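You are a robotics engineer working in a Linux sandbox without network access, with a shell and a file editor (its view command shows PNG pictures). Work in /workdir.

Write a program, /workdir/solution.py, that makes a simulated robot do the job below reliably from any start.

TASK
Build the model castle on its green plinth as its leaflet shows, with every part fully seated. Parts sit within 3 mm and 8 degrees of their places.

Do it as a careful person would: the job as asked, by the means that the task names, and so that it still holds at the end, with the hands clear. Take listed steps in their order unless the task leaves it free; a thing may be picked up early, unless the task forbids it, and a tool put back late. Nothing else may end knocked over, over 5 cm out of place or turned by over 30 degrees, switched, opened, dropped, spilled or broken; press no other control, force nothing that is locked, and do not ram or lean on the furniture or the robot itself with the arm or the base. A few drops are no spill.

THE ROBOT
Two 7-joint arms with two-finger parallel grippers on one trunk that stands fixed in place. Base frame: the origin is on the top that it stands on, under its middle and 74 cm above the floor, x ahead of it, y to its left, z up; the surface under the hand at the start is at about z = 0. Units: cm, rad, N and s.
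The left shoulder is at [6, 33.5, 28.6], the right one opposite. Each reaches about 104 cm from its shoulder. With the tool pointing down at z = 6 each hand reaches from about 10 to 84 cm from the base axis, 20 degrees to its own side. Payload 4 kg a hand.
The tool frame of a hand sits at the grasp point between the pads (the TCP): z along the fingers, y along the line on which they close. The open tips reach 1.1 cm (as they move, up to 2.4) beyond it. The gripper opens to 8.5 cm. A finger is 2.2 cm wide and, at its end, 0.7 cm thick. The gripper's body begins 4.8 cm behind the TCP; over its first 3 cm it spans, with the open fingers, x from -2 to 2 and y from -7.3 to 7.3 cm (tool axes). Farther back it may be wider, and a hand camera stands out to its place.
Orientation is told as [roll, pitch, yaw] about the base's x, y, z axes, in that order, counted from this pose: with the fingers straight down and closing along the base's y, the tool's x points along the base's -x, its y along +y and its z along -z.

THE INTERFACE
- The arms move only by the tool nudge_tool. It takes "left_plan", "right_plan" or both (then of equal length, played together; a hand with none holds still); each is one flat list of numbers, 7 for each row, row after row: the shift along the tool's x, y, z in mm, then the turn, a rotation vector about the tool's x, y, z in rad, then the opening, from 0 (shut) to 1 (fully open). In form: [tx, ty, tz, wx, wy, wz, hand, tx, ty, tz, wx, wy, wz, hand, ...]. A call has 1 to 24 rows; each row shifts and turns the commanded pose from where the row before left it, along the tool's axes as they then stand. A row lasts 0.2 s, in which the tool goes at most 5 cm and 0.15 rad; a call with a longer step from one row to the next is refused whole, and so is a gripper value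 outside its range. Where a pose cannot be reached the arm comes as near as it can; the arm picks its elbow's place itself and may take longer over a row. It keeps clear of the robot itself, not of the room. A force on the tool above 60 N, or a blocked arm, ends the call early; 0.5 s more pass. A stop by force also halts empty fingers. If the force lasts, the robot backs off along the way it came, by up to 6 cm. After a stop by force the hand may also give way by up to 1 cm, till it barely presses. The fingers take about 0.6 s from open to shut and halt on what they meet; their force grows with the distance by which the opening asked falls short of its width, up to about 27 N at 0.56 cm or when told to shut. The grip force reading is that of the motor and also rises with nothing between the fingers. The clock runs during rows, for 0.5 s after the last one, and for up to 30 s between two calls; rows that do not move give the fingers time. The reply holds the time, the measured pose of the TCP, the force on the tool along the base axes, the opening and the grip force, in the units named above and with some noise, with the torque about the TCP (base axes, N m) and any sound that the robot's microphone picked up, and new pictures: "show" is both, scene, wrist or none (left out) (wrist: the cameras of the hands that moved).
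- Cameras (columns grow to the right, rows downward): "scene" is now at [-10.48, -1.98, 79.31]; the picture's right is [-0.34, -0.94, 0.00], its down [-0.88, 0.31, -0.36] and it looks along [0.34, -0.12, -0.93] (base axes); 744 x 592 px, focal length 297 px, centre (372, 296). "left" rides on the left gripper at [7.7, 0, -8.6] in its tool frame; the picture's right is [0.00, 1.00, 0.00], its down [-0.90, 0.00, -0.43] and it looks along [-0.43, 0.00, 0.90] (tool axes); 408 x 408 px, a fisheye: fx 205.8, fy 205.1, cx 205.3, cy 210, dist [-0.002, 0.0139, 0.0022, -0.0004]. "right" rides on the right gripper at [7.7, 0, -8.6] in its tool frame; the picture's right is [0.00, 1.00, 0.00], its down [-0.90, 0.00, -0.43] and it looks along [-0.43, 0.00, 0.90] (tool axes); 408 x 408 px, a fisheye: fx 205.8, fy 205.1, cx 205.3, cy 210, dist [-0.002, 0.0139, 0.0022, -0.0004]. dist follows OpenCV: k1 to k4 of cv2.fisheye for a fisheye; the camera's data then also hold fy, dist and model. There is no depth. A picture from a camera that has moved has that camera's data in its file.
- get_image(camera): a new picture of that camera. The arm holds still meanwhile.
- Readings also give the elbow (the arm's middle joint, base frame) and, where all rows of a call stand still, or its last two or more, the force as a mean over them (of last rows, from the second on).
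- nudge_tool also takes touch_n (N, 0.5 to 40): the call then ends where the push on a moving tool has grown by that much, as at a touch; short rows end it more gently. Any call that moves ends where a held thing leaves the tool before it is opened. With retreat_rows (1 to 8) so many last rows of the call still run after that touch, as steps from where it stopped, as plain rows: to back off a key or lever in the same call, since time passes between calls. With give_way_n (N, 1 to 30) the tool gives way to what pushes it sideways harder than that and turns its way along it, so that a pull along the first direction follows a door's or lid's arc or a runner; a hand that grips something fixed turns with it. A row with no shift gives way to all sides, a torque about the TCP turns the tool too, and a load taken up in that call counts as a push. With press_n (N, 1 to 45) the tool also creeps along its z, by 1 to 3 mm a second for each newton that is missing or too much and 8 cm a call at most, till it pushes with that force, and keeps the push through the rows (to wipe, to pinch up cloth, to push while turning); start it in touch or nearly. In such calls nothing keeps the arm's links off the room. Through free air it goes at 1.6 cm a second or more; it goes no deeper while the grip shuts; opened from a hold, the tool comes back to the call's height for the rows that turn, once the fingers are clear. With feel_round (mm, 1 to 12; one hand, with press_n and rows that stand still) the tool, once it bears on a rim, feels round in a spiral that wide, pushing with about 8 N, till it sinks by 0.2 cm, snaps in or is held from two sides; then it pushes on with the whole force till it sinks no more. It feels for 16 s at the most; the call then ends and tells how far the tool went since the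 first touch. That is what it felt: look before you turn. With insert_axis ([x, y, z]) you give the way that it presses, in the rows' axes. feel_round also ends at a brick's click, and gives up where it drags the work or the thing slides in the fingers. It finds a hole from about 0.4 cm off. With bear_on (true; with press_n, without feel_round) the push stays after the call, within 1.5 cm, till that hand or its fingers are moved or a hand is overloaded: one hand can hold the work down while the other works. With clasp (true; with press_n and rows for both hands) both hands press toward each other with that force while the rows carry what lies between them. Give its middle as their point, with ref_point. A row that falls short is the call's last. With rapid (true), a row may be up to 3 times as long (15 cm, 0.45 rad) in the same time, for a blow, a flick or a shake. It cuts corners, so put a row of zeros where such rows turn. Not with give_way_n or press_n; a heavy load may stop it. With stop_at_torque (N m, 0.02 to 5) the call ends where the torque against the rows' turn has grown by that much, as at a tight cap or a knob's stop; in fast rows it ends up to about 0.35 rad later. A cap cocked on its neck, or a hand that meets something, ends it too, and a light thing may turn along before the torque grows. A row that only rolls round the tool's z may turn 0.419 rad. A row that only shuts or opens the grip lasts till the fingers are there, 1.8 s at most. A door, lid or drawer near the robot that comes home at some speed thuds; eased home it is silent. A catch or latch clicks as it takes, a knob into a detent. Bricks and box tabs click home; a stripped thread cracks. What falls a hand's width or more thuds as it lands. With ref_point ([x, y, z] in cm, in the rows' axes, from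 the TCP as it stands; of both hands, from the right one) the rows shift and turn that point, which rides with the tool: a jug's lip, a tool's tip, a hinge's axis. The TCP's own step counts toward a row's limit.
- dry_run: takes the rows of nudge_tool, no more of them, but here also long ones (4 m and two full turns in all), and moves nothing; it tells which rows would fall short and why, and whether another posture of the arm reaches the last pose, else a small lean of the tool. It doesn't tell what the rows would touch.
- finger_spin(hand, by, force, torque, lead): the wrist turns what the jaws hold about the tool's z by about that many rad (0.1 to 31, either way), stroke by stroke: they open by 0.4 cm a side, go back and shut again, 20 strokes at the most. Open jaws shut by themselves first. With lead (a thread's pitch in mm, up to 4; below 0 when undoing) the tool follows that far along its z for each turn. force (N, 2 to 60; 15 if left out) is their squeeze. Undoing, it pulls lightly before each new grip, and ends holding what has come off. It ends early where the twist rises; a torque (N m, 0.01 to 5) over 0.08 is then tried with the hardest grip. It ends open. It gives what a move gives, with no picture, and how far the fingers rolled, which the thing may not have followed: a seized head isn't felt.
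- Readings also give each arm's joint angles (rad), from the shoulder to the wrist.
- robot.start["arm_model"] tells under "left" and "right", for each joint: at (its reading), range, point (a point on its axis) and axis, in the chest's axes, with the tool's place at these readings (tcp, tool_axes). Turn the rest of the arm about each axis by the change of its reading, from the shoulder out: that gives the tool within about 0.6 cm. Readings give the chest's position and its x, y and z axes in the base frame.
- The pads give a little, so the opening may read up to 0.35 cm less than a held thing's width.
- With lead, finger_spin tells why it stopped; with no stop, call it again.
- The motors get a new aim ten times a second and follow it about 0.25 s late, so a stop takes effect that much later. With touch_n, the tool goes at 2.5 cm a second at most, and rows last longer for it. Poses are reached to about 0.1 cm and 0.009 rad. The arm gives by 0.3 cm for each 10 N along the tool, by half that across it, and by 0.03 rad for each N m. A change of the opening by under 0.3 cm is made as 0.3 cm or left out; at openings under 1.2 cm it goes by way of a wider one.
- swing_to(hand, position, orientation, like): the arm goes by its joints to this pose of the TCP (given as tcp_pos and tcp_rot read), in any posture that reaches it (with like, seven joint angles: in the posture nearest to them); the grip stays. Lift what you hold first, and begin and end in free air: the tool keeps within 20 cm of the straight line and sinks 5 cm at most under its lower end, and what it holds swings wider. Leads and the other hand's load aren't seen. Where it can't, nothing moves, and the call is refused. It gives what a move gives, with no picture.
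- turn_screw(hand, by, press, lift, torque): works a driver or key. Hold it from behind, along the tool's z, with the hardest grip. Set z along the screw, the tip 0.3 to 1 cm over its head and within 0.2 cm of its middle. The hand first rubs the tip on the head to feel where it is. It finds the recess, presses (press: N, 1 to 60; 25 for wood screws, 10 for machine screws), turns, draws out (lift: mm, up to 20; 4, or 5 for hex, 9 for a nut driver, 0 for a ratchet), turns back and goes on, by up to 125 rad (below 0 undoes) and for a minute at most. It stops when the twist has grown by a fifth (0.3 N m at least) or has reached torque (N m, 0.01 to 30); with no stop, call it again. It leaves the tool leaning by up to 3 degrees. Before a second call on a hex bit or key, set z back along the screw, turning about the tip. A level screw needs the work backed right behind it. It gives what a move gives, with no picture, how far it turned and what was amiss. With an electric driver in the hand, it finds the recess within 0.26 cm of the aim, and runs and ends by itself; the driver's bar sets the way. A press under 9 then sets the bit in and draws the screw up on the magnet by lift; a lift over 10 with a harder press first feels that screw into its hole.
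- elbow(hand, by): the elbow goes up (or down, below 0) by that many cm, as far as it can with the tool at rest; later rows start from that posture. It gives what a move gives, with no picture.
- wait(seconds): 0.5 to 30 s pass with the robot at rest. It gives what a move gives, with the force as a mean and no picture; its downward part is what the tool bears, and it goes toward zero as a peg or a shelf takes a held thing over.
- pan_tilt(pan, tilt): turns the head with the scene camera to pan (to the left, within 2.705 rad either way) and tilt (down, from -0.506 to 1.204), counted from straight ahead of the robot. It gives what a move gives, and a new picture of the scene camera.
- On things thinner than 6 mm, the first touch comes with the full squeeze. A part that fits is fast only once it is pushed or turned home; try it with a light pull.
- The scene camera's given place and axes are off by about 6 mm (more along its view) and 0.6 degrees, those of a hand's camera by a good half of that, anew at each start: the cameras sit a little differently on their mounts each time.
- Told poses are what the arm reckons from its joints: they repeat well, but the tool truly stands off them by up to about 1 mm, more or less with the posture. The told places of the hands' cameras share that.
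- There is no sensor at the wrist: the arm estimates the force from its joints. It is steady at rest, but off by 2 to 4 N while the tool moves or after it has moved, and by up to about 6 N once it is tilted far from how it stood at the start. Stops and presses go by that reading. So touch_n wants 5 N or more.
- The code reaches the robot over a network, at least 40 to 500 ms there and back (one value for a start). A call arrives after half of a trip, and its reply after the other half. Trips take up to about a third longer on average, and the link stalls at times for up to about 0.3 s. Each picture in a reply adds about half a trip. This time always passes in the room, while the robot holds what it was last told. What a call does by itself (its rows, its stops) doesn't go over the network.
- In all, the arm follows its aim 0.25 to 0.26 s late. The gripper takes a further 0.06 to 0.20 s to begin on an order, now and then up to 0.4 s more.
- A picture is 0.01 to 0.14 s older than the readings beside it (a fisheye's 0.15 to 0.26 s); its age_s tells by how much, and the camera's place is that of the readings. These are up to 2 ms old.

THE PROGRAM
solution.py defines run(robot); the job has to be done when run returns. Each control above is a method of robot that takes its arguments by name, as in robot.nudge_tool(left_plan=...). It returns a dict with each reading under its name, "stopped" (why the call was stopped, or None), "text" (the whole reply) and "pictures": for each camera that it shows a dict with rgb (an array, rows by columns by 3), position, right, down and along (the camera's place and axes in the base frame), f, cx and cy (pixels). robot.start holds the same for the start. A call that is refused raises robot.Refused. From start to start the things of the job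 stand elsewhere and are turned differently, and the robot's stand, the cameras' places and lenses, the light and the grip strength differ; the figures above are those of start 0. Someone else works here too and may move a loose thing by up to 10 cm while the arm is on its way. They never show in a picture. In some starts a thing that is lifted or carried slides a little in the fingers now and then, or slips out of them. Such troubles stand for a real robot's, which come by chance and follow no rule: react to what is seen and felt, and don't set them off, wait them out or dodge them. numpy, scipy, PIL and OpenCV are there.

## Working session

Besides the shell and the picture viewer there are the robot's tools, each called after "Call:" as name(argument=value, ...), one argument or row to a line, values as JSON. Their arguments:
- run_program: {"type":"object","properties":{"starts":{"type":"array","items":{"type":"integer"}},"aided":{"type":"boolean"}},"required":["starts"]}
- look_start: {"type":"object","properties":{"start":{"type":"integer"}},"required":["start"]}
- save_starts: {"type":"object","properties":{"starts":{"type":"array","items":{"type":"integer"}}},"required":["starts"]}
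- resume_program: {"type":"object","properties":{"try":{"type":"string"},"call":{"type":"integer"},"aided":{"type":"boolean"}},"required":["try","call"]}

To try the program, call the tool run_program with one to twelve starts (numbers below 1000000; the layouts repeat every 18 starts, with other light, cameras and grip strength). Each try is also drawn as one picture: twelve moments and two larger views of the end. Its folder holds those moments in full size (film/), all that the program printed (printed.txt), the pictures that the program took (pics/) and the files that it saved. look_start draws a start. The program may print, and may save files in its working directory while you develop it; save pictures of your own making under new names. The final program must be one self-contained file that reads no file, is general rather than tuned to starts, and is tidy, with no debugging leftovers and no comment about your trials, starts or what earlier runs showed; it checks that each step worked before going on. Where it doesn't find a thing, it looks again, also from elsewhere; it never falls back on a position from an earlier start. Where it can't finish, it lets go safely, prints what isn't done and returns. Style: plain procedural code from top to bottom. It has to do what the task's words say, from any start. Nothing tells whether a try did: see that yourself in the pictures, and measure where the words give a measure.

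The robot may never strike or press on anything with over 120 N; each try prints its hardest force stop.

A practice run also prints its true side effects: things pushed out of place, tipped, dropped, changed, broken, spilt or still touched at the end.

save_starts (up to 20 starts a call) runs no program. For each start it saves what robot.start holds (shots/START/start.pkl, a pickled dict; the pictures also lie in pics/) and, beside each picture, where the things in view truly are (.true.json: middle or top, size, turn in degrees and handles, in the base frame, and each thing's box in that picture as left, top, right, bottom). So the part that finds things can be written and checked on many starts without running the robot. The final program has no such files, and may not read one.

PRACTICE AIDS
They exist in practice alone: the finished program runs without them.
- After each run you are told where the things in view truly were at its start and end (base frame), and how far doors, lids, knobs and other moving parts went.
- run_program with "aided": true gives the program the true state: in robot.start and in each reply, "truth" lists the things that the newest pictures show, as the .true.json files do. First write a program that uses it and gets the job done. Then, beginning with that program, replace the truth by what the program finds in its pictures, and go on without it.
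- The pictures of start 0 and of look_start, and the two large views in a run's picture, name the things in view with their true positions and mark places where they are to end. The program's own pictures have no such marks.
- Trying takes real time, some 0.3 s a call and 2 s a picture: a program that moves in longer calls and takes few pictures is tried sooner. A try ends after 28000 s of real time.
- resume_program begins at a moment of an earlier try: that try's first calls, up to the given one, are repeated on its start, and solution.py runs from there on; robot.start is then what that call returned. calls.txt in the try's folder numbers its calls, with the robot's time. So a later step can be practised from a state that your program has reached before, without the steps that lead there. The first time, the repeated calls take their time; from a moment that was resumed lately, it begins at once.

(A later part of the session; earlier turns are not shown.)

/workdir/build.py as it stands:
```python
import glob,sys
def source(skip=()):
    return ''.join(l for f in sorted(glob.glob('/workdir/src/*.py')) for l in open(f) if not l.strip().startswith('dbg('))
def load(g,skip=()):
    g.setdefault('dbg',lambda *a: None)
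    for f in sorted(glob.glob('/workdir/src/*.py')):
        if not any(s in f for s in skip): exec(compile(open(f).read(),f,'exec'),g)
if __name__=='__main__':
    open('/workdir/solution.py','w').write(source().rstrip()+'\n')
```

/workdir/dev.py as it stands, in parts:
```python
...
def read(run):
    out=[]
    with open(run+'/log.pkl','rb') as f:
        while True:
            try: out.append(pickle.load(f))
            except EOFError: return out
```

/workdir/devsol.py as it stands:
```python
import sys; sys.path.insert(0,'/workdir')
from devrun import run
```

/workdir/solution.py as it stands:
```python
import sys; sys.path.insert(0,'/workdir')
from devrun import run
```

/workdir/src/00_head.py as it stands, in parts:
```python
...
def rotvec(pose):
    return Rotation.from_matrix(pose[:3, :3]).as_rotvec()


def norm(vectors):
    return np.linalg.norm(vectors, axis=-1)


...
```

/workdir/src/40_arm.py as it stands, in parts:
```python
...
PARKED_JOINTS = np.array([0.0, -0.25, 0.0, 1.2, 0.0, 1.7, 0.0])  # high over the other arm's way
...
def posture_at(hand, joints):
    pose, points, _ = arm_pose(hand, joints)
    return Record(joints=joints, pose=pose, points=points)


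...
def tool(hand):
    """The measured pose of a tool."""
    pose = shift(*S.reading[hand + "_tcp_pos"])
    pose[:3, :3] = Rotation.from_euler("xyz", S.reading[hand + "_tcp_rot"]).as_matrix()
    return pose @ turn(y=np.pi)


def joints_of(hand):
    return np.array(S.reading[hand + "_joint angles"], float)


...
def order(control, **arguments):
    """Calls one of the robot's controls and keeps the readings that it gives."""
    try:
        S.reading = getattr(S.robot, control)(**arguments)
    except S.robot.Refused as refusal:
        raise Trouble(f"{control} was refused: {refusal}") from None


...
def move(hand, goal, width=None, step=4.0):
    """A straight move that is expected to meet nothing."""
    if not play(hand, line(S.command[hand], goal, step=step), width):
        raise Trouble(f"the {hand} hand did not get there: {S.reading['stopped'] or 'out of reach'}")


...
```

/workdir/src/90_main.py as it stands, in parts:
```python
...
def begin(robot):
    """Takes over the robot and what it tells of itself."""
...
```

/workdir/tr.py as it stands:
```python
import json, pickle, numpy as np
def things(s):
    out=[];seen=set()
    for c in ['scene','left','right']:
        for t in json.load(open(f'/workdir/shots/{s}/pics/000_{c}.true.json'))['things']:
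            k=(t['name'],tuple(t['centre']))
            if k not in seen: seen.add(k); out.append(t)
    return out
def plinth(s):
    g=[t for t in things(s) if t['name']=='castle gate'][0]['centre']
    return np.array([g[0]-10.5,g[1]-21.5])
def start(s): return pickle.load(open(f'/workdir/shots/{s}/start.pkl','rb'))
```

View /workdir/v/ov.png

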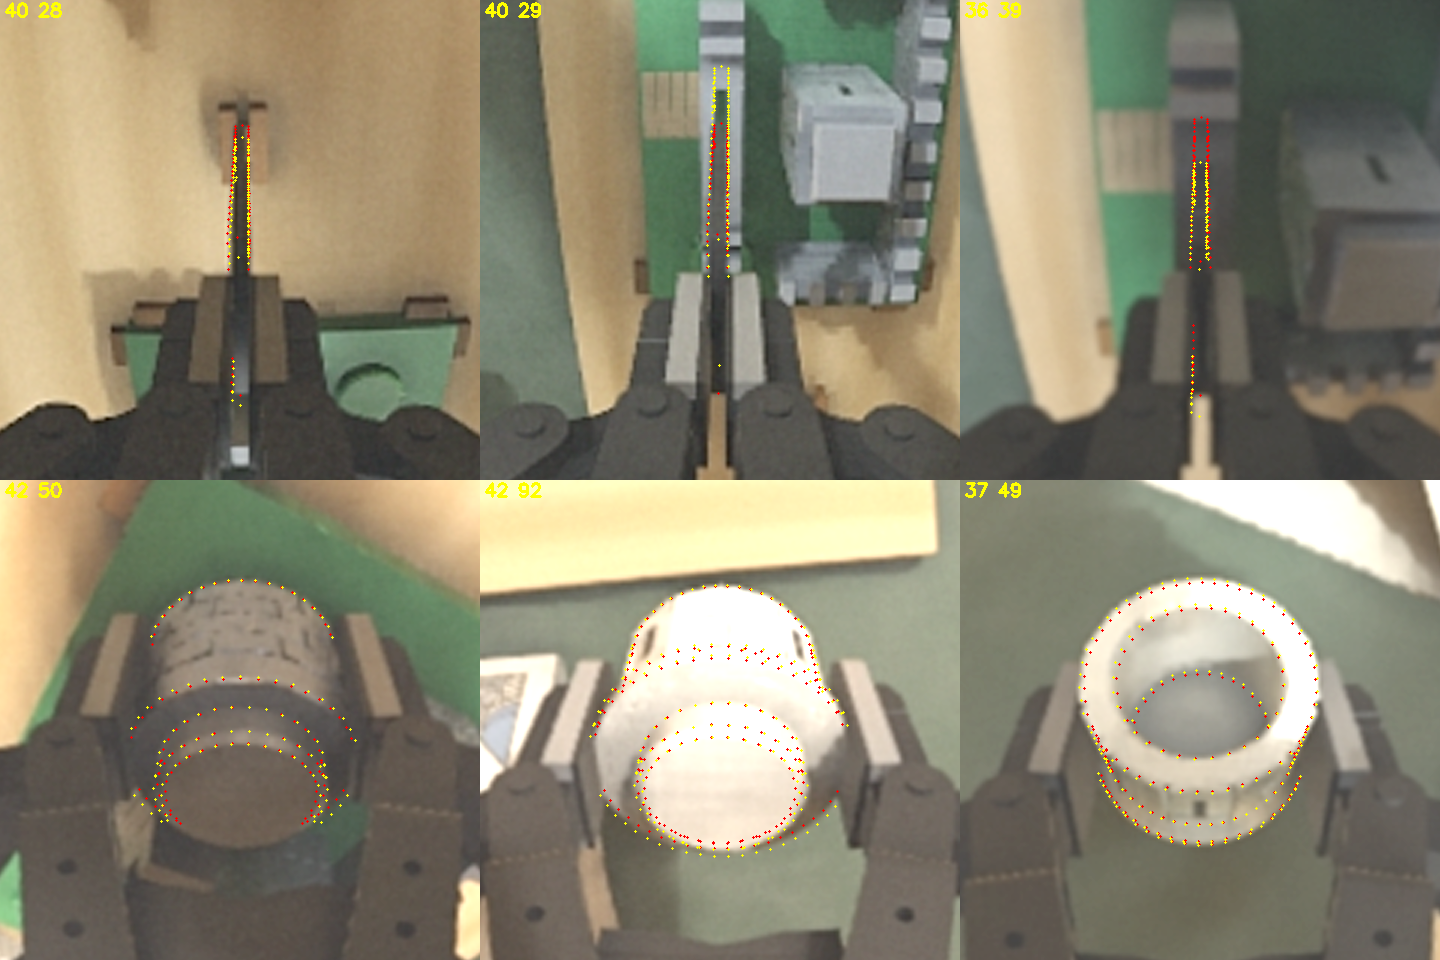

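```bash
cd /workdir; cat dev.py devinit.py; grep -n -B3 -A12 "TROUBLE" runs/018_start37/dbg.txt | cut -c1-200 | head -90
```

```text
"""Logging proxy for the robot (development only)."""
import pickle, os, time
class Log:
    def __init__(s, robot, verbose=False):
        s._r=robot; s.start=robot.start; s.Refused=robot.Refused; s.log=[]; s.verbose=verbose
        s._f=open('log.pkl','wb'); s.n=0; s.truth=robot.start.get('truth',[]); s.time=0
        pickle.dump(('start',{},{k:v for k,v in robot.start.items() if k!='pictures'}),s._f)
    def __getattr__(s,name):
        f=getattr(s._r,name)
        def call(**kw):
            s.n+=1
            try: r=f(**kw)
            except s.Refused as e:
                pickle.dump((name,kw,{'refused':str(e)}),s._f); s._f.flush(); print('  [%d] REFUSED'%s.n,name,str(e)[:300]); raise
            pickle.dump((name,kw,{k:v for k,v in r.items() if k!='pictures'}),s._f); s._f.flush()
            if r.get('truth'): s.truth=r['truth']
            s.time=r.get('time',s.time)
            return r
        return call
def read(run):
    out=[]
    with open(run+'/log.pkl','rb') as f:
        while True:
            try: out.append(pickle.load(f))
            except EOFError: return out
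from tr import things as _things, plinth as _plinth
import pickle
TRUE={'short castle wall':'short wall','long castle wall':'long wall','castle keep':'keep','castle gate':'gate','portcullis':'portcullis','gatehouse top':'gatehouse top','grey tower foot':'tower foot','white turret':'turret','blue turret roof':'roof','keep battlement':'battlement','red flag':'flag'}
REF=pickle.load(open('/workdir/cache/ref.pkl','rb'))
def dev_start(robot, s, parts=True):
    begin(robot)
    p=_plinth(s); S.plinth=shift(p[0],p[1],2.2)@turn(z=-np.pi/2)
    S.leaflet=S.plinth@shift(0,22.5,-2.2)@turn(x=-0.468)
    if parts: S.parts=[Record(name=n,pose=p,shape=SHAPES[n]) for n,p in REF[s]]
64-  91  334 | swing left [-0.25 0.28 -1.00 1.83 0.25 1.17 -0.28]
65-  94  340 | before grip 0.55 0.82 [0.09 -0.09 0.00] T[0.05 -0.04 0.00] yaw-1 tilt 0/0 <ov17>
66-  97  345 | closed 0.09 False 3.99 4.00 (0.50 1.00 0.10)
67:  98  347 | TROUBLE the left hand did not get there: stopped in row 5 (left hand): the held thing left the tool; the commanded pose is now the measured one
68-  99  350 | action place
69: 101  353 | TROUBLE the keep has slipped out of the left hand
70- 112  370 | search 0 ()
71- 124  393 | search 1 ()
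72- 178  525 | swing right [2.66 -0.80 1.35 1.88 0.77 1.51 -0.91]
73- 184  549 | search 2 ((keep 0.62 [21.48 -30.46 5.14] T[-0.02 -0.06 0.14] yaw-1 tilt 0/0))
74- 190  565 | recheck keep 0.62 0.65 0.46 [0.02 0.09 -0.17] T[-0.02 -0.06 0.14] yaw-1 tilt 0/0
75- 190  565 | recheck portcullis 0.54 0.70 0.46 [0.13 -0.01 -0.14] T[-0.06 0.07 -0.07] yaw+0 tilt 0/0
76- 190  565 | recheck battlement 0.62 0.56 0.39 [0.05 0.07 -0.08] T[-0.04 0.03 0.07] yaw-0 tilt 0/0
77- 190  566 | inspected keep 3 0.59 0.41 [0.02 0.01 -0.14] T[-0.00 -0.04 0.00] yaw-0 tilt 0/0
78- 190  567 | pick left place 4.00 0.26 0.60 0.00 0.00
79- 193  573 | before grip 0.55 0.82 [0.07 -0.10 0.00] T[0.07 -0.14 0.00] yaw+0 tilt 0/0 <ov18>
80- 196  577 | closed 0.14 False 3.99 4.00 (-0.50 0.30 0.40)
81- 198  580 | hold keep 0.55 0.60 0.20 [0.11 0.04 -0.01] 0.00 T[-0.02 -0.02 -0.00] yaw+0 tilt 0/0 <ov19>
--
176- 348  921 | hold turret 0.41 0.60 0.33 [0.008 0.024 -0.031] 0.01 T[-0.12 0.08 0.01] yaw+0 tilt 179/180 <ov49>
177- 348  921 | SLID T[-0.14 0.16 0.29] yaw+0 tilt 178/180
178- 348  921 | action hand over
179: 349  925 | TROUBLE the left hand did not get there: stopped in row 8 (left hand): the held thing left the tool; the commanded pose is now the measured one
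180- 360  942 | search 0 ((turret 0.65 [47.94 22.07 3.18] T[-0.06 0.07 0.08] yaw+0 tilt 180/180))
181- 366  953 | recheck turret 0.65 0.67 0.51 [-0.04 -0.04 -0.13] T[-0.06 0.07 0.08] yaw+0 tilt 180/180
182- 366  953 | recheck roof 0.84 0.84 0.56 [-0.11 -0.01 -0.06] T[-0.04 0.03 -0.04] yaw+0 tilt 1/0
183- 366  953 | inspected turret 3 0.65 0.49 [-0.02 -0.02 -0.08] T[-0.08 0.05 0.00] yaw+0 tilt 180/180
184- 366  954 | pick left hand over 4.40 0.36 0.60 2.09 1.05
185- 368  961 | swing left [0.06 0.19 -0.58 1.84 0.12 1.14 -0.13]
186- 371  965 | before grip 0.51 0.60 [-0.05 -0.09 0.00] T[-0.12 -0.03 0.00] yaw+0 tilt 180/180 <ov50>
187- 374  971 | closed 0.02 False 4.41 4.40 (-2.10 0.40 0.00)
188- 376  974 | hold turret 0.51 0.61 0.18 [0.031 -0.051 -0.058] 0.03 T[-0.15 -0.01 0.10] yaw+0 tilt 178/180 <ov51>
189- 376  974 | SLID T[-0.18 -0.03 0.24] yaw+0 tilt 178/180
190- 376  975 | action hand over
191- 379  985 | hold turret 0.55 0.55 0.04 [0.039 0.051 -0.014] 0.01 T[-0.05 0.26 -0.06] yaw+0 tilt 62/59 <ov52>
--
240- 460 1156 | inspected roof 3 0.93 0.64 [0.02 -0.08 -0.03] T[-0.06 -0.10 -0.06] yaw+0 tilt 18/19
241- 460 1158 | pick left place 4.80 0.78 0.60 0.26 0.55
242- 463 1164 | before grip 0.06 0.01 [0.08 -0.07 0.00] T[-5.28 -5.48 0.64] yaw+0 tilt 18/0 <ov68>
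243: 463 1164 | TROUBLE the roof is not where it was seen
244- 471 1181 | recheck roof 0.93 0.05 0.04 [0.15 -0.14 -0.01] T[-5.36 -5.40 0.64] yaw+0 tilt 18/0
245- 483 1202 | search 0 ((roof 0.85 [31.40 40.90 2.06] T[-0.10 0.00 -0.04] yaw+0 tilt 1/0))
246- 483 1203 | pick left place 4.80 0.63 0.60 0.00 0.01
247- 487 1212 | before grip 0.58 0.97 [0.10 -0.12 0.00] T[-0.00 -0.12 -0.04] yaw+0 tilt 1/0 <ov69>
248- 490 1215 | closed 0.12 False 4.79 4.80 (-1.80 -0.20 0.50)
249- 492 1218 | hold roof 0.55 0.65 0.22 [0.07 0.01 -0.00] -0.00 T[0.01 -0.05 -0.01] yaw+0 tilt 1/0 <ov70>
250- 492 1218 | action place
251- 494 1224 | hold roof 0.54 0.58 0.10 [-0.06 -0.06 -0.00] 0.00 T[-0.11 -0.03 -0.11] yaw+0 tilt 0/1 <ov71>
252- 494 1225 | plinth 0.70 [-0.012 0.049 0.001] 0.61
253- 494 1225 | base 0.54 [-0.000 0.047 0.001]
254- 496 1227 | hold roof 0.53 0.59 0.18 [-0.028 -0.006 -0.003] -0.00 T[-0.08 0.00 -0.10] yaw+0 tilt 0/1 <ov72>
255- 496 1227 | plinth 0.64 [-0.008 -0.046 -0.005] -0.77
```

```bash
cd /workdir; cat > slides.py <<'E'
import dev,sys,glob,numpy as np
from scipy.spatial.transform import Rotation as R
for d in sorted(sum((glob.glob('runs/%s*'%a) for a in sys.argv[1:]),[])):
    L=dev.read(d); prev={}; touched={}
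    for n,(name,kw,r) in enumerate(L):
        if 'refused' in r: continue
        for h in('left','right'):
            if kw.get(h+'_plan') and ('touch_n' in kw or 'press_n' in kw): touched[h]=True
            if kw.get(h+'_plan') and kw[h+'_plan'][6]>0.01: prev.pop(h,None)
            if 'left the tool' in (r.get('stopped') or '') and h in r['stopped']: print(d[5:],n,h,'SLIP',r[h+'_grip_width'],r[h+'_finger_force'],r['stopped'][:22], len(kw[h+'_plan'])//7); prev.pop(h,None)
            if name!='get_image' or not r.get('truth') or r[h+'_finger_force']<5: continue
            M=R.from_euler('xyz',r[h+'_tcp_rot']).as_matrix()@np.diag([-1,1,-1]); p=np.array(r[h+'_tcp_pos'])
            t=min(r['truth'],key=lambda t:np.linalg.norm(t['centre']-p))
            if np.linalg.norm(t['centre']-p)>9: continue
            c=(t['centre']-p)@M
            if h in prev and prev[h][0]==t['name'] and np.linalg.norm(c-prev[h][1])>.22 and not touched.get(h):
                print(d[5:],n,h,t['name'],(c-prev[h][1]).round(2),'tilt',prev[h][2],t['tilt'],'tool',round(np.degrees(np.arccos(-M[2,2]))),round(prev[h][3]))
            prev[h]=(t['name'],c,t['tilt'],np.degrees(np.arccos(-M[2,2]))); touched[h]=False
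E
python3 slides.py 018 015 010; python3 - <<'E'
import dev
L=dev.read('runs/018_start37')
print(L[94][2]['truth'][0]); 
for n in (97,98,99,100): print(L[n][0],{k:v for k,v in L[n][2].items() if k.startswith('left_') or k in('time','stopped','sound')})
print(L[98][2]['text'][:300]); print(L[349][2]['text'][-400:])
E
```

```text
{'name': 'long castle wall', 'centre': [35.6, -3.5, 3.9], 'size': [17.1, 1.2, 4.6], 'yaw': 90.0, 'tilt': 0, 'foot_top_z': [1.6, 6.2]}
nudge_tool {'stopped': None, 'time': 233.7, 'left_tcp_pos': [21.43, -29.37, 7.39], 'left_tcp_rot': [0.002, -0.005, -1.381], 'left_force': [0.5, 1.0, 0.1], 'left_mean force': [0.49, 0.89, -0.06], 'left_moment': [-0.24, 0.05, 0.25], 'left_grip_width': 3.99, 'left_finger_force': 28.7, 'left_joint angles': [1.478, 1.014, 0.368, 1.004, -0.337, 1.173, -2.904], 'left_elbow': [9.9, -2.7, 50.62]}
nudge_tool {'stopped': 'stopped in row 5 (left hand): the held thing left the tool; the commanded pose is now the measured one', 'time': 235.4, 'left_tcp_pos': [21.44, -29.4, 12.39], 'left_tcp_rot': [0.005, 0.003, -1.381], 'left_force': [-1.1, -0.6, 1.6], 'left_moment': [0.1, -0.29, -0.06], 'left_grip_width': 1.23, 'left_finger_force': 3.3, 'left_joint angles': [1.477, 0.969, 0.382, 0.932, -0.319, 1.293, -2.922], 'left_elbow': [9.8, -1.59, 52.22]}
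nudge_tool {'stopped': None, 'time': 238.0, 'left_tcp_pos': [21.42, -29.41, 17.4], 'left_tcp_rot': [0.005, 0.002, -1.382], 'left_force': [0.9, -1.4, 0.6], 'left_moment': [0.12, 0.15, -0.09], 'left_grip_width': 0.0, 'left_finger_force': 23.6, 'left_joint angles': [1.47, 0.929, 0.391, 0.848, -0.309, 1.41, -2.937], 'left_elbow': [10.01, -0.62, 53.58]}
nudge_tool {'stopped': None, 'time': 241.6, 'left_tcp_pos': [32.49, -3.51, 15.3], 'left_tcp_rot': [0.004, -0.002, -3.142], 'left_force': [0.0, -0.7, -0.1], 'left_moment': [0.15, -0.17, -0.04], 'left_grip_width': 0.0, 'left_finger_force': 23.6, 'left_joint angles': [0.915, 0.503, -0.033, 1.728, 0.016, 0.911, -0.953], 'left_elbow': [18.81, 17.29, 65.49]}
time: 235.4
left_tcp_pos: [21.44, -29.4, 12.39]
left_tcp_rot: [0.005, 0.003, -1.381]
left_force: [-1.1, -0.6, 1.6]
left_moment: [0.1, -0.29, -0.06]
left_grip_width: 1.23
left_finger_force: 3.3
left_joint angles: [1.477, 0.969, 0.382, 0.932, -0.319, 1.293, -2.922]
left_elbow: [9.8, -1.59, 52.22]
righ
t_joint angles: [-0.126, -0.25, -0.065, 1.199, -0.045, 1.7, 0.042]
right_elbow: [-4.4, -32.21, 69.28]
left joints allow a turn about the tool's z of: [3.665, -4.712]
chest position: [0.0, -0.02, 28.59]
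chest axes: [[1.0, 0.0, 0.0], [0.0, 1.0, 0.0], [0.0, 0.0, 1.0]]
head pan, tilt: [-0.168, 1.189]
stopped in row 8 (left hand): the held thing left the tool; the commanded pose is now the measured oneTraceback (most recent call last):
  File "/workdir/slides.py", line 11, in <module>
    if name!='get_image' or not r.get('truth') or r[h+'_finger_force']<5: continue
                                                  ~^^^^^^^^^^^^^^^^^^^
KeyError: 'left_finger_force'
```

```bash
cd /workdir; python3 - <<'E'
import re
s=open('slides.py').read()
s=s.replace("L=dev.read(d); prev={}; touched={}","L=dev.read(d); prev={}; touched={}; last={}").replace("        if 'refused' in r: continue\n","        if 'refused' in r: continue\n        last.update(r); r={**last,'stopped':r.get('stopped'),'truth':r.get('truth')}\n")
open('slides.py','w').write(s)
E
python3 slides.py 018 015 010
```

```text
015_start41 68 left short castle wall [-0.05 -0.03  0.21] tilt 0 1 tool 2 0
015_start41 97 right long castle wall [ 0.28  0.04 -0.04] tilt 2 0 tool 0 2
018_start36 469 left blue turret roof [ 0.18 -0.02 -0.15] tilt 0 1 tool 0 0
018_start36 518 right keep battlement [-0.01 -0.06  0.56] tilt 13 0 tool 0 13
018_start37 98 left SLIP 1.23 3.3 stopped in row 5 (left 5
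018_start37 250 right portcullis [-0.12  0.1   0.19] tilt 0 0 tool 0 0
018_start37 349 left SLIP 0.0 20.3 stopped in row 8 (left 24
018_start41 99 right long castle wall [ 0.14  0.15 -0.11] tilt 0 0 tool 1 0
018_start41 171 right portcullis [ 0.22  0.17 -0.02] tilt 0 0 tool 0 0
018_start41 266 right portcullis [ 0.26 -0.05 -0.17] tilt 1 1 tool 1 0
018_start42 244 right gatehouse top [-0.14 -0.16  0.05] tilt 0 1 tool 1 0
018_start42 246 right gatehouse top [ 0.08  0.23 -0.05] tilt 1 0 tool 0 1
```

```bash
cd /workdir; grep -A8 "STEP 2" runs/018_start38/dbg.txt | cut -c1-170; sed -n '/action place/,$p' runs/018_start38/dbg.txt | grep -m3 swing; python3 - <<'E'
import dev,glob,numpy as np
for d in sorted(glob.glob('runs/01[58]*')):
    L=dev.read(d); t=0; last={}
    for n,(name,kw,r) in enumerate(L):
        if name in('elbow','swing_to') and (d[-2:]!='38' or n<67):
            h=kw['hand']; print(d[5:],n,name,h,np.round(last[h+'_joint angles'],1),'->',np.round(r.get(h+'_joint angles',0),1),'dt',round(r.get('time',t)-t,1))
        t=r.get('time',t); last.update(r)
E
```

```text
  48  259 | STEP 2 long wall
  56  274 | recheck long wall 0.75 0.74 0.56 [0.022 -0.002 -0.031] T[0.06 -0.03 0.03] yaw+0 tilt 1/0
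  56  274 | inspected long wall 3 0.75 0.55 [0.012 0.003 -0.028] T[0.07 -0.03 0.00] yaw+0 tilt 0/0
  56  274 | pick right place 1.20 0.22 0.60 0.00 0.00
  59  278 | before grip 0.68 0.64 [-0.09 0.05 0.00] T[-0.02 0.02 0.00] yaw+0 tilt 0/0 <ov11>
  62  282 | closed 0.06 False 1.21 1.20 (2.00 1.10 1.90)
  64  285 | hold long wall 0.59 0.64 0.09 [-0.014 0.024 -0.014] 0.01 T[0.02 0.07 -0.09] yaw-0 tilt 0/0 <ov12>
  64  285 | action place
  65  292 | swing right [-0.43 0.72 -1.67 1.82 -2.42 -1.45 2.31]
  65  292 | swing right [-0.43 0.72 -1.67 1.82 -2.42 -1.45 2.31]
  66  293 | TROUBLE swing_to was refused: it found no way there; nothing moved
  67  295 | swing right [-0.42 0.72 -1.67 1.82 -2.42 -1.45 2.30]
015_start36 3 swing_to right [-0.1  0.2 -0.8  1.8  0.2  1.2 -0.2] -> [ 0.5  0.2 -0.   1.8  0.   1.1 -0. ] dt 3.3
015_start36 232 swing_to right [-0.3  0.3 -1.1  1.8  0.3  1.2 -0.3] -> [ 0.5  0.2 -0.   1.8  0.   1.1  0. ] dt 3.7
015_start36 340 swing_to left [ 0.8  0.2  0.3  1.9 -0.1  1.1  0.1] -> [ 0.5  0.2  0.   1.8 -0.   1.1  0. ] dt 1.9
015_start37 3 swing_to right [-0.1  0.2 -0.8  1.8  0.2  1.2 -0.2] -> [ 0.5  0.2 -0.1  1.8  0.   1.1 -0. ] dt 2.9
015_start37 59 swing_to left [ 0.7  0.1  0.2  1.9 -0.   1.1  0. ] -> [0.6 0.2 0.  1.8 0.  1.1 0. ] dt 1.4
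015_start40 3 swing_to left [-2.  -0.2 -2.3  1.8 -0.2  1.2  0.3] -> [ 0.5  0.2 -0.   1.8 -0.   1.1  0. ] dt 7.2
015_start40 175 swing_to left [ 1.   0.2  0.6  1.9 -0.1  1.1  0.1] -> [ 0.6  0.2  0.   1.9 -0.   1.1  0. ] dt 2.4
015_start41 42 swing_to right [ 0.8  0.1  0.3  1.9 -0.   1.1  0. ] -> [ 0.6  0.2  0.   1.8 -0.   1.1  0. ] dt 1.8
015_start41 106 swing_to right [-0.2  0.2 -0.9  1.8  0.2  1.2 -0.2] -> [ 0.5  0.2 -0.   1.8  0.   1.1 -0. ] dt 3.3
015_start42 2 swing_to left [-0.   0.2 -0.7  1.8  0.1  1.1 -0.2] -> [ 0.5  0.2 -0.   1.8 -0.   1.1  0. ] dt 2.7
018_start36 71 swing_to right [-0.4  0.8 -1.7  1.8  0.8  1.5 -0.9] -> [ 0.5  0.2 -0.1  1.8  0.   1.1 -0. ] dt 5.7
018_start36 264 swing_to right [-0.2  0.2 -0.9  1.8  0.2  1.1 -0.2] -> [ 0.5  0.2 -0.   1.8  0.   1.1 -0. ] dt 3.3
018_start37 92 swing_to left [-0.3  0.3 -1.   1.8  0.3  1.2 -0.3] -> [ 0.5  0.2 -0.   1.8  0.   1.1 -0. ] dt 3.4
018_start37 179 swing_to right [ 2.7 -0.8  1.3  1.9  0.8  1.5 -0.9] -> [ 0.5  0.2 -0.   1.8  0.   1.1  0. ] dt 6.2
018_start37 369 swing_to left [ 0.1  0.2 -0.6  1.8  0.1  1.1 -0.1] -> [ 0.5  0.2 -0.   1.8  0.   1.1 -0. ] dt 2.4
018_start37 394 swing_to right [-0.1  0.2 -0.7  1.8  0.2  1.2 -0.2] -> [ 0.5  0.1 -0.   1.9  0.   1.1  0. ] dt 2.7
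018_start38 66 swing_to right [-0.4  0.7 -1.7  1.8 -2.4 -1.4  2.3] -> 0 dt 0.0
018_start40 361 swing_to right [-0.2  0.2 -0.9  1.8  0.2  1.2 -0.2] -> [ 0.5  0.2 -0.   1.8 -0.   1.1  0. ] dt 3.2
018_start41 34 swing_to right [-0.4  0.4 -1.2  1.8  0.4  1.2 -0.4] -> [ 0.5  0.2 -0.   1.8  0.   1.1 -0. ] dt 4.0
018_start41 382 swing_to left [-0.4  0.5 -1.4  1.8  0.5  1.3 -0.6] -> [ 0.5  0.2 -0.   1.8  0.   1.1 -0. ] dt 4.6
018_start41 627 swing_to right [ 1.2  0.2  0.8  1.9 -0.1  1.2  0.2] -> [ 0.6  0.2  0.   1.8 -0.   1.1  0. ] dt 2.9
018_start41 642 swing_to right [ 0.4  0.2 -0.2  1.8  0.   1.1 -0. ] -> [ 0.5  0.1 -0.   1.8  0.   1.1 -0. ] dt 2.1
018_start41 647 swing_to right [ 0.4  0.2 -0.2  1.8  0.   1.1 -0. ] -> [ 0.5  0.2 -0.   1.8  0.   1.1 -0. ] dt 2.3
018_start42 159 swing_to left [ 1.7  0.5  1.6  1.9 -0.5  1.3  0.6] -> [0.6 0.1 0.  1.8 0.  1.1 0. ] dt 4.8
018_start42 471 swing_to right [ 0.4  0.2 -0.2  1.8  0.   1.1 -0. ] -> [ 0.5  0.2 -0.   1.8  0.   1.1  0. ] dt 1.4
018_start42 485 swing_to left [-1.6 -0.4 -1.7  1.8 -0.5  1.3  0.6] -> [ 0.5  0.2 -0.1  1.8  0.   1.1 -0. ] dt 6.3
```

```bash
cd /workdir; cat fake.py t3.py; cat kin.py | head -50
```

```text
"""Kinematic stand-in for the robot (development only); exec() after build.load."""
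from tr import start as _start
class FakeRobot:
    class Refused(Exception): pass
    def __init__(s,n):
        s.start=_start(n); s.r={k:v for k,v in s.start.items() if k!='pictures'}; s.calls=0; s.rows=0
        s.q={h:np.array(s.start[h+'_joint angles']) for h in HANDS}; s.cmd={}
        for h in HANDS:
            p=shift(*s.r[h+'_tcp_pos']); p[:3,:3]=Rotation.from_euler('xyz',s.r[h+'_tcp_rot']).as_matrix(); s.cmd[h]=p@turn(y=np.pi)
    def nudge_tool(s,**kw):
        s.calls+=1; s.r=dict(s.r); s.r['stopped']=None; s.r['text']=''
        for h in HANDS:
            if h+'_plan' not in kw: continue
            R=np.array(kw[h+'_plan']).reshape(-1,7); assert len(R)<=24; s.rows+=len(R)
            for r in R:
                assert norm(r[:3])<=50 and norm(r[3:6])<=.15,r
                g=s.cmd[h]@shift(*r[:3]/10)@turn(*r[3:6]); globals().update(JOINT_MARGIN=0); P=follow(h,s.q[h],[g]); globals().update(JOINT_MARGIN=.08)
                if P is None: s.r['text']='out of reach'; break
                s.cmd[h]=g; s.q[h]=P[0].joints
            s.r[h+'_tcp_pos']=s.cmd[h][:3,3].copy(); s.r[h+'_tcp_rot']=Rotation.from_matrix((s.cmd[h]@turn(y=-np.pi))[:3,:3]).as_euler('xyz')
            s.r[h+'_joint angles']=s.q[h]; s.r[h+'_grip_width']=R[-1,6]*8.5
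        return s.r
    def swing_to(s,hand,position,orientation,like):
        h=hand; s.swings=getattr(s,'swings',0)+1; s.calls+=1; s.r=dict(s.r)
        s.q[h]=np.array(like); s.cmd[h]=arm_pose(h,s.q[h])[0]; s.r[h+'_tcp_pos']=np.array(position); s.r[h+'_tcp_rot']=orientation; s.r[h+'_joint angles']=s.q[h]; return s.r
    def elbow(s,**k): print('ELBOW'); return s.r
    def get_image(s,camera): return {}
    def pan_tilt(s,**k): return s.r
from devrun import *
import devrun as D, sys
exec(open('fake.py').read().replace('globals().update','D.__dict__.update'))
D.dbg=lambda *a,**k:None
D.photograph=lambda c: Record(camera=c)
for s in map(int,sys.argv[1:]):
    r=FakeRobot(s); D.dev_start(r,s); out=[]; t=time.time()
    try:
        n=0
        for h in HANDS: park(OTHER[h]); n+=len(view_plinth(h))
        n2=len(view_table()); out+=[n,n2]
        for p in S.parts[::2]:
            for h in HANDS: out.append(len(views_round(h,centre(p))))
        for h in HANDS: park(h)
    except Trouble as e: out.append(str(e))
    print(s,S.plinth[:2,3].round(),out,joints_of('left').round(1)[[0,2]],joints_of('right').round(1)[[0,2]],r.rows,getattr(r,'swings',0),round(time.time()-t),flush=True)
import numpy as np
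from scipy.spatial.transform import Rotation as Rot
def fk(model, q, base=np.array([0,0,28.57])):
    R=np.eye(3); t=np.zeros(3); pts=[]; axes=[]
    for a,p,at,qi in zip(model['axis'],model['point'],model['at'],q):
        a=np.array(a)/np.linalg.norm(a); p=np.array(p)
        pts.append(R@p+t+base); axes.append(R@a)
        Ri=Rot.from_rotvec(a*(qi-at)).as_matrix()
        t=R@(p-Ri@p)+t; R=R@Ri
    return R@np.array(model['tcp'])+t+base, R@np.array(model['tool_axes']).T, np.array(pts), np.array(axes)
if __name__=='__main__':
    from tr import *
    np.set_printoptions(precision=3,suppress=True)
    for s in (0,9):
      d=start(s)
      for h in ('left','right'):
        p,R,pts,ax=fk(d['arm_model'][h],np.zeros(7))
        print(h,p,'\n',R,'\n',np.hstack([pts,ax]))
SIGN={'left':np.array([-1,1,1,1,1,1,1.]),'right':np.array([1,1,-1,1,-1,1,-1.])}
SH={'left':np.array([6,33.,28.57]),'right':np.array([6,-33.,28.57])}
L1,L2,L3=42.08,31.44,30.95
LIM=np.array([3.054,2.199,3.054,2.53,3.054,2.042,3.054])
def ik(h,p,R,sw):
    """all 4 branches for swivel sw (0 = elbow up)"""
    W=np.array(p)-L3*R[:,2]; d=W-SH[h]; D=np.linalg.norm(d); e=d/D
    c=(L1*L1+D*D-L2*L2)/(2*L1*D)
    if abs(c)>1: return []
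    up=np.array([0,0,1.])-e*e[2]; up/=np.linalg.norm(up)
    o=up*np.cos(sw)+np.cross(e,up)*np.sin(sw)
    u=e*c+o*np.sqrt(1-c*c); f=(d-L1*u)/L2
    n=np.cross(o,e)
    Ru=np.array([np.cross(n,u),n,u]).T; Rf=np.array([np.cross(n,f),n,f]).T
    a=Rot.from_matrix(Ru).as_euler('ZYZ'); b=Rot.from_matrix(Rf.T@R@np.diag([-1,-1,1.])).as_euler('ZYZ')
    out=[]
    for fa in (0,1):
        for fb in (0,1):
            A=a*[1,-1,1]+[np.pi,0,np.pi] if fa else a
            B=b*[1,-1,1]+[np.pi,0,np.pi] if fb else b
            q=np.r_[A,np.arccos(np.clip(u@f,-1,1)),B]*SIGN[h]
            out.append((q+np.pi)%(2*np.pi)-np.pi)
    return out
def swivel(h,q,model):
    p,R,pts,ax=fk(model,q)
    d=pts[5]-SH[h]; e=d/np.linalg.norm(d)
    up=np.array([0,0,1.])-e*e[2]; up/=np.linalg.norm(up)
    o=pts[3]-SH[h]
    return np.arctan2(o@np.cross(e,up),o@up)
```

```bash
cd /workdir
cat > exp1.py <<'E'
from devrun import *
import devrun as D
def run(robot):
    robot=dev.Log(robot); begin(robot)
    def show(tag,h): print(tag,h,joints_of(h).round(2),'t',S.reading['time'],'elbow',S.reading[h+'_elbow'],'off',(inv(S.command[h])@tool(h))[:3,3].round(2),rotvec(inv(S.command[h])@tool(h)).round(3),S.reading['stopped'])
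    for h in HANDS:
        show('start',h); order('elbow',hand=h,by=30); show('raised',h)
        order('elbow',hand=h,by=30); show('again',h)
        move(h,posture_at(h,PARKED_JOINTS).pose); show('parked',h)
        order('elbow',hand=h,by=-1.5); show('lowered',h)
        order('elbow',hand=h,by=30); show('raised',h)
    print(S.reading['text'][-300:])
E
echo "import sys; sys.path.insert(0,'/workdir')
from exp1 import run" > solution.py
```

```text
(no output)
```

Call:
run_program(
  starts=[36],
  aided=true,
)

```text
start 36: the program ran to its end; ended at 27 s after 10 calls; force stops 0; side effects: none; picture: runs/019_start36/film.png
truly, at the start (base frame, cm): long castle wall middle [41.5, -30.0, 3.2], turned -90.0 degrees; short castle wall middle [20.4, -21.3, 3.2], turned 90.0 degrees; short castle wall middle [25.7, -27.8, 3.2], turned -34.0 degrees; castle gate middle [41.0, 13.0, 4.2], turned -90.0 degrees; portcullis middle [32.5, -28.5, 4.6], turned -90.0 degrees; gatehouse top middle [47.5, 31.3, 1.3], turned 172.0 degrees; grey tower foot middle [17.1, 30.2, 2.7], turned 0.0 degrees; white turret middle [35.4, 18.0, 3.1], turned -49.0 degrees; blue turret roof middle [33.1, 28.8, 3.0], turned 164.0 degrees; grey tower foot middle [45.3, -0.2, 3.1], turned 40.0 degrees; white turret middle [47.5, 20.2, 3.1], turned -174.0 degrees; blue turret roof middle [27.0, 18.6, 3.0], turned 171.0 degrees; castle keep middle [34.2, -35.6, 5.0], turned 18.0 degrees; keep battlement middle [27.7, -47.7, 2.0], turned -159.0 degrees; red flag middle [41.5, -43.5, 3.5], turned -90.0 degrees; castle leaflet middle [62.8, -11.0, 13.3], turned -90.0 degrees
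truly, at the end (base frame, cm): long castle wall middle [41.5, -30.0, 3.2], turned -90.0 degrees; short castle wall middle [20.4, -21.3, 3.2], turned 90.0 degrees; short castle wall middle [25.7, -27.8, 3.2], turned -34.0 degrees; castle gate middle [41.0, 13.0, 4.2], turned -90.0 degrees; portcullis middle [32.5, -28.5, 4.6], turned -90.0 degrees; gatehouse top middle [47.5, 31.3, 1.3], turned 172.0 degrees; grey tower foot middle [17.1, 30.2, 2.7], turned 0.0 degrees; white turret middle [35.4, 18.0, 3.1], turned -49.0 degrees; blue turret roof middle [33.1, 28.8, 3.0], turned 164.0 degrees; grey tower foot middle [45.3, -0.2, 3.1], turned 40.0 degrees; white turret middle [47.5, 20.2, 3.1], turned -174.0 degrees; blue turret roof middle [27.0, 18.6, 3.0], turned 171.0 degrees; castle keep middle [34.2, -35.6, 5.0], turned 18.0 degrees; keep battlement middle [27.7, -47.7, 2.0], turned -159.0 degrees; red flag middle [41.5, -43.5, 3.5], turned -90.0 degrees
start left [ 0.24  0.38 -0.43  1.4   0.16  1.4   2.47] t 0.0 elbow [21.1, 29.88, 67.7] off [0. 0. 0.] [0. 0. 0.] None
raised left [ 0.24  0.38 -0.43  1.4   0.16  1.4   2.47] t 1.0 elbow [21.1, 29.88, 67.7] off [ 0.   -0.01  0.01] [0.    0.    0.002] None
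again left [ 0.24  0.38 -0.43  1.4   0.16  1.4   2.47] t 2.1 elbow [21.11, 29.9, 67.82] off [0.01 0.   0.  ] [0. 0. 0.] None
parked left [-0.13 -0.25 -0.06  1.2  -0.04  1.7   0.04] t 7.7 elbow [-4.39, 32.19, 69.4] off [-0.02  0.01 -0.01] [-0.001 -0.001 -0.   ] None
lowered left [-1.14 -0.33 -0.5   1.18 -0.45  1.8   0.43] t 10.7 elbow [-0.41, 20.71, 68.31] off [0.04 0.01 0.02] [-0.     0.001 -0.001] None
raised left [-0.88 -0.29 -0.42  1.19 -0.33  1.76  0.31] t 12.4 elbow [-2.29, 24.0, 68.82] off [ 0.06 -0.01  0.03] [-0.001 -0.001 -0.001] None
start right [-0.76  0.67 -1.5   1.61  0.67  1.5   2.36] t 12.4 elbow [23.98, -51.51, 61.9] off [ 0.01 -0.01  0.  ] [0. 0. 0.] None
raised right [-0.07  0.25 -0.21  1.63  0.05  1.26  2.99] t 15.8 elbow [16.3, -34.3, 69.38] off [0.01 0.   0.  ] [0. 0. 0.] None
again right [-0.07  0.25 -0.21  1.63  0.05  1.26  2.99] t 16.9 elbow [16.38, -34.31, 69.32] off [ 0.01 -0.01  0.  ] [0. 0. 0.] None
parked right [-0.31 -0.25 -0.15  1.2  -0.11  1.71  0.11] t 22.6 elbow [-4.19, -30.29, 69.31] off [-0.03  0.06  0.02] [ 0.001 -0.002  0.002] None
lowered right [-1.15 -0.33 -0.5   1.19 -0.46  1.8   0.44] t 25.3 elbow [-0.17, -20.5, 68.31] off [ 0.02  0.   -0.01] [ 0.    -0.001 -0.001] None
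raised right [-0.89 -0.29 -0.42  1.19 -0.34  1.76  0.32] t 27.0 elbow [-2.22, -23.71, 68.8] off [0.03 0.02 0.  ] [ 0.001  0.    -0.001] None
oint angles: [-0.894, -0.293, -0.417, 1.189, -0.337, 1.758, 0.325]
right_elbow: [-2.22, -23.71, 68.8]
right hand out of reach, approached as far as the arm can: row 1
chest position: [-0.01, -0.01, 28.58]
chest axes: [[1.0, 0.0, 0.0], [0.0, 1.0, 0.0], [0.0, 0.0, 1.0]]
head pan, tilt: [-0.178, 1.155]
```

```bash
cd /workdir; cp devsol.py solution.py; ls runs/018_start36/pics | sed -n '1,6p;200,203p'; cat runs/018_start36/pics/$(ls runs/018_start36/pics | grep json | sed -n 20p) | head -c 700; echo; grep -h "| seat" runs/018_start36/dbg.txt runs/018_start42/dbg.txt | cut -c12-110 | awk '{printf "%s%s",$0,(NR%2?"   ||  ":"\n")}' | sed 's/yaw[+-][0-9]* tilt//g; s/<ov[0-9]*>//g; s/| seat//g'
```

```text
000_left.json
000_left.png
000_right.json
000_right.png
000_scene.json
000_scene.png
372_right.png
377_right.json
377_right.png
382_right.json
{"position": [24.33, -16.41, 18.98], "right": [-0.003, 1.0, -0.0022], "down": [0.9009, 0.0037, 0.4339], "along": [0.4339, -0.0007, -0.9009], "f": 205.8, "cx": 205.3, "cy": 210.0, "fy": 205.1, "dist": [-0.002, 0.0139, 0.0022, -0.0004], "model": "fisheye", "age_s": 0.222}
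 seat 0 1 0.49 0.55 0.18 0.29 0.62 T[0.06 -0.05 -0.02]  0/0    ||   seat 1 1 0.47 0.55 0.21 0.31 0.61 T[0.07 0.04 0.01]  0/0 
 seat 2 1 0.50 0.51 0.10 0.15 0.63 T[0.04 -0.14 0.03]  0/0    ||   seat 3 1 0.42 0.43 0.08 0.09 0.52 T[-0.03 -0.03 0.02]  0/0 
 seat 4 1 0.57 0.59 0.09 0.14 0.60 T[0.02 -0.01 0.01]  0/0    ||   seat 5 1 0.44 0.45 0.04 0.07 0.91 T[0.06 -0.06 -0.02]  0/0 
 seat 6 1 0.48 0.48 0.09 0.16 0.68 T[-0.02 -0.10 -0.02]  0/0    ||   seat 7 1 0.37 0.44 0.26 0.47 0.67 T[0.01 0.07 0.02]  0/0 
 seat 7 4 0.41 0.41 0.03 0.12 0.64 T[0.01 0.03 0.02]  0/0    ||   seat 8 1 0.35 0.40 0.34 0.51 0.51 T[-0.04 -0.02 0.02]  0/0 
 seat 8 4 0.38 0.41 0.07 0.16 0.65 T[-0.00 -0.12 0.02]  0/0    ||   seat 9 1 0.47 0.54 0.29 0.31 0.43 T[0.11 -0.06 0.01]  0/0 
 seat 9 4 0.42 0.44 0.06 0.20 0.62 T[0.08 -0.01 0.01]  0/0    ||   seat 10 1 0.47 0.53 0.20 0.48 0.80 T[0.04 -0.10 0.01]  0/0 
 seat 11 1 0.38 0.49 0.11 0.44 0.92 T[0.13 -0.04 0.01]  0/0    ||   seat 12 1 0.59 0.60 0.06 0.37 0.90 T[-0.01 -0.03 0.01]  0/0 
 seat 13 1 0.35 0.42 0.35 0.41 0.77 T[-0.01 0.05 -0.02]  0/0    ||   seat 13 4 0.38 0.39 0.10 0.13 0.82 T[-0.01 0.01 -0.03]  0/0 
 seat 14 1 0.34 0.44 0.33 0.60 1.27 T[-0.02 0.06 -0.03]  0/2    ||   seat 14 4 0.35 0.47 0.15 0.29 1.37 T[-0.04 0.09 -0.04]  0/2 
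 seat 0 4 0.44 0.45 0.04 0.09 0.44 T[0.10 -0.19 0.00]  0/0    ||   seat 1 4 0.42 0.42 0.05 0.06 0.48 T[0.09 -0.09 0.01]  0/0 
 seat 2 4 0.44 0.44 0.06 0.10 0.41 T[0.10 -0.19 0.01]  0/0    ||   seat 3 4 0.26 0.28 0.07 0.19 0.40 T[0.09 -0.09 0.00]  0/0 
 seat 4 4 0.35 0.36 0.12 0.21 0.31 T[0.09 -0.09 -0.00]  0/0    ||   seat 5 4 0.13 0.21 0.12 0.27 0.25 T[0.13 -0.20 -0.05]  0/0 
 seat 6 4 0.47 0.48 0.11 0.14 0.65 T[0.02 -0.10 -0.05]  0/0    ||   seat 7 4 0.31 0.43 0.25 0.31 0.31 T[0.10 -0.09 -0.01]  0/0 
 seat 8 4 0.35 0.44 0.21 0.24 0.33 T[0.09 -0.19 0.00]  0/0    ||   seat 9 4 0.41 0.46 0.51 0.68 0.22 T[0.07 -0.15 -0.01]  0/0 
 seat 10 4 0.38 0.43 0.54 0.72 0.40 T[0.04 -0.18 0.00]  0/0    ||   seat 11 4 0.45 0.47 0.13 0.15 0.92 T[0.12 -0.14 -0.01]  0/0 
 seat 12 4 0.57 0.57 0.06 0.08 0.93 T[0.03 -0.11 -0.00]  0/0    ||   seat 13 4 0.43 0.43 0.09 0.10 0.59 T[-0.01 -0.17 -0.05]  0/0 
 seat 14 4 0.41 0.51 0.17 0.22 1.37 T[0.07 -0.01 -0.04]  0/2    ||   seat 0 1 0.59 0.58 0.03 0.04 0.45 T[0.07 -0.01 0.04]  0/0 
 seat 1 1 0.54 0.53 0.08 0.10 0.57 T[0.08 0.03 0.04]  0/0    ||   seat 2 1 0.65 0.65 0.06 0.09 0.62 T[0.01 -0.03 0.04]  0/0 
 seat 3 1 0.57 0.58 0.09 0.12 0.52 T[-0.04 -0.08 0.04]  0/0    ||   seat 4 1 0.61 0.63 0.08 0.11 0.66 T[-0.08 0.05 0.03]  0/0 
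 seat 5 1 0.44 0.44 0.04 0.07 0.84 T[0.05 -0.08 -0.02]  0/0    ||   seat 6 1 0.58 0.59 0.11 0.14 0.69 T[-0.08 -0.07 -0.03]  0/0 
 seat 7 1 0.45 0.51 0.32 0.50 0.51 T[0.06 -0.05 0.03]  0/0    ||   seat 8 1 0.46 0.54 0.34 0.44 0.62 T[-0.04 0.01 0.04]  0/0 
 seat 8 4 0.45 0.46 0.06 0.12 0.69 T[-0.07 -0.02 0.02]  0/0    ||   seat 9 1 0.53 0.55 0.13 0.41 0.59 T[-0.10 -0.02 0.01]  0/0 
 seat 10 1 0.49 0.55 0.19 0.43 0.77 T[-0.12 0.06 0.02]  0/0    ||   seat 11 1 0.58 0.58 0.30 0.50 0.96 T[0.11 0.02 0.02]  0/0 
 seat 12 1 0.62 0.63 0.14 0.16 0.91 T[-0.04 -0.09 0.03]  0/0    ||   seat 13 1 0.40 0.44 0.25 0.26 0.79 T[-0.02 0.11 -0.03]  0/0 
 seat 14 1 0.42 0.48 0.08 0.12 1.30 T[0.02 0.09 -0.02]  0/1    ||   seat 0 4 0.40 0.41 0.11 0.16 0.48 T[-0.01 -0.01 0.01]  0/0 
 seat 1 4 0.40 0.41 0.14 0.19 0.51 T[0.01 -0.01 0.02]  0/0    ||   seat 2 4 0.47 0.48 0.08 0.11 0.50 T[0.00 -0.01 0.02]  0/0 
 seat 3 4 0.29 0.29 0.27 0.31 0.42 T[0.00 -0.01 0.02]  0/0    ||   seat 4 4 0.37 0.38 0.12 0.24 0.46 T[0.00 -0.02 0.01]  0/0 
 seat 5 4 0.13 0.36 0.74 1.27 0.54 T[0.00 0.01 -0.03]  0/0    ||   seat 6 4 0.43 0.45 0.08 0.13 0.73 T[-0.10 0.01 -0.03]  0/0 
 seat 7 4 0.35 0.39 0.08 0.38 0.37 T[-0.01 -0.02 0.01]  0/0    ||   seat 8 4 0.41 0.44 0.15 0.21 0.49 T[0.01 -0.02 0.02]  0/0 
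 seat 9 4 0.41 0.41 0.51 0.71 0.20 T[0.02 0.00 0.01]  0/0    ||   seat 10 4 0.40 0.44 0.59 0.80 0.49 T[-0.01 -0.13 0.02]  0/0 
 seat 11 4 0.43 0.51 0.11 0.24 0.93 T[0.01 0.01 0.01]  0/0    ||   seat 12 4 0.55 0.58 0.13 0.17 0.95 T[-0.09 -0.11 0.02]  0/0 
 seat 13 4 0.41 0.41 0.13 0.15 0.59 T[-0.05 0.04 -0.03]  0/0    ||   seat 14 4 0.43 0.54 0.19 0.25 1.27 T[-0.04 0.10 -0.03]  0/1 
```

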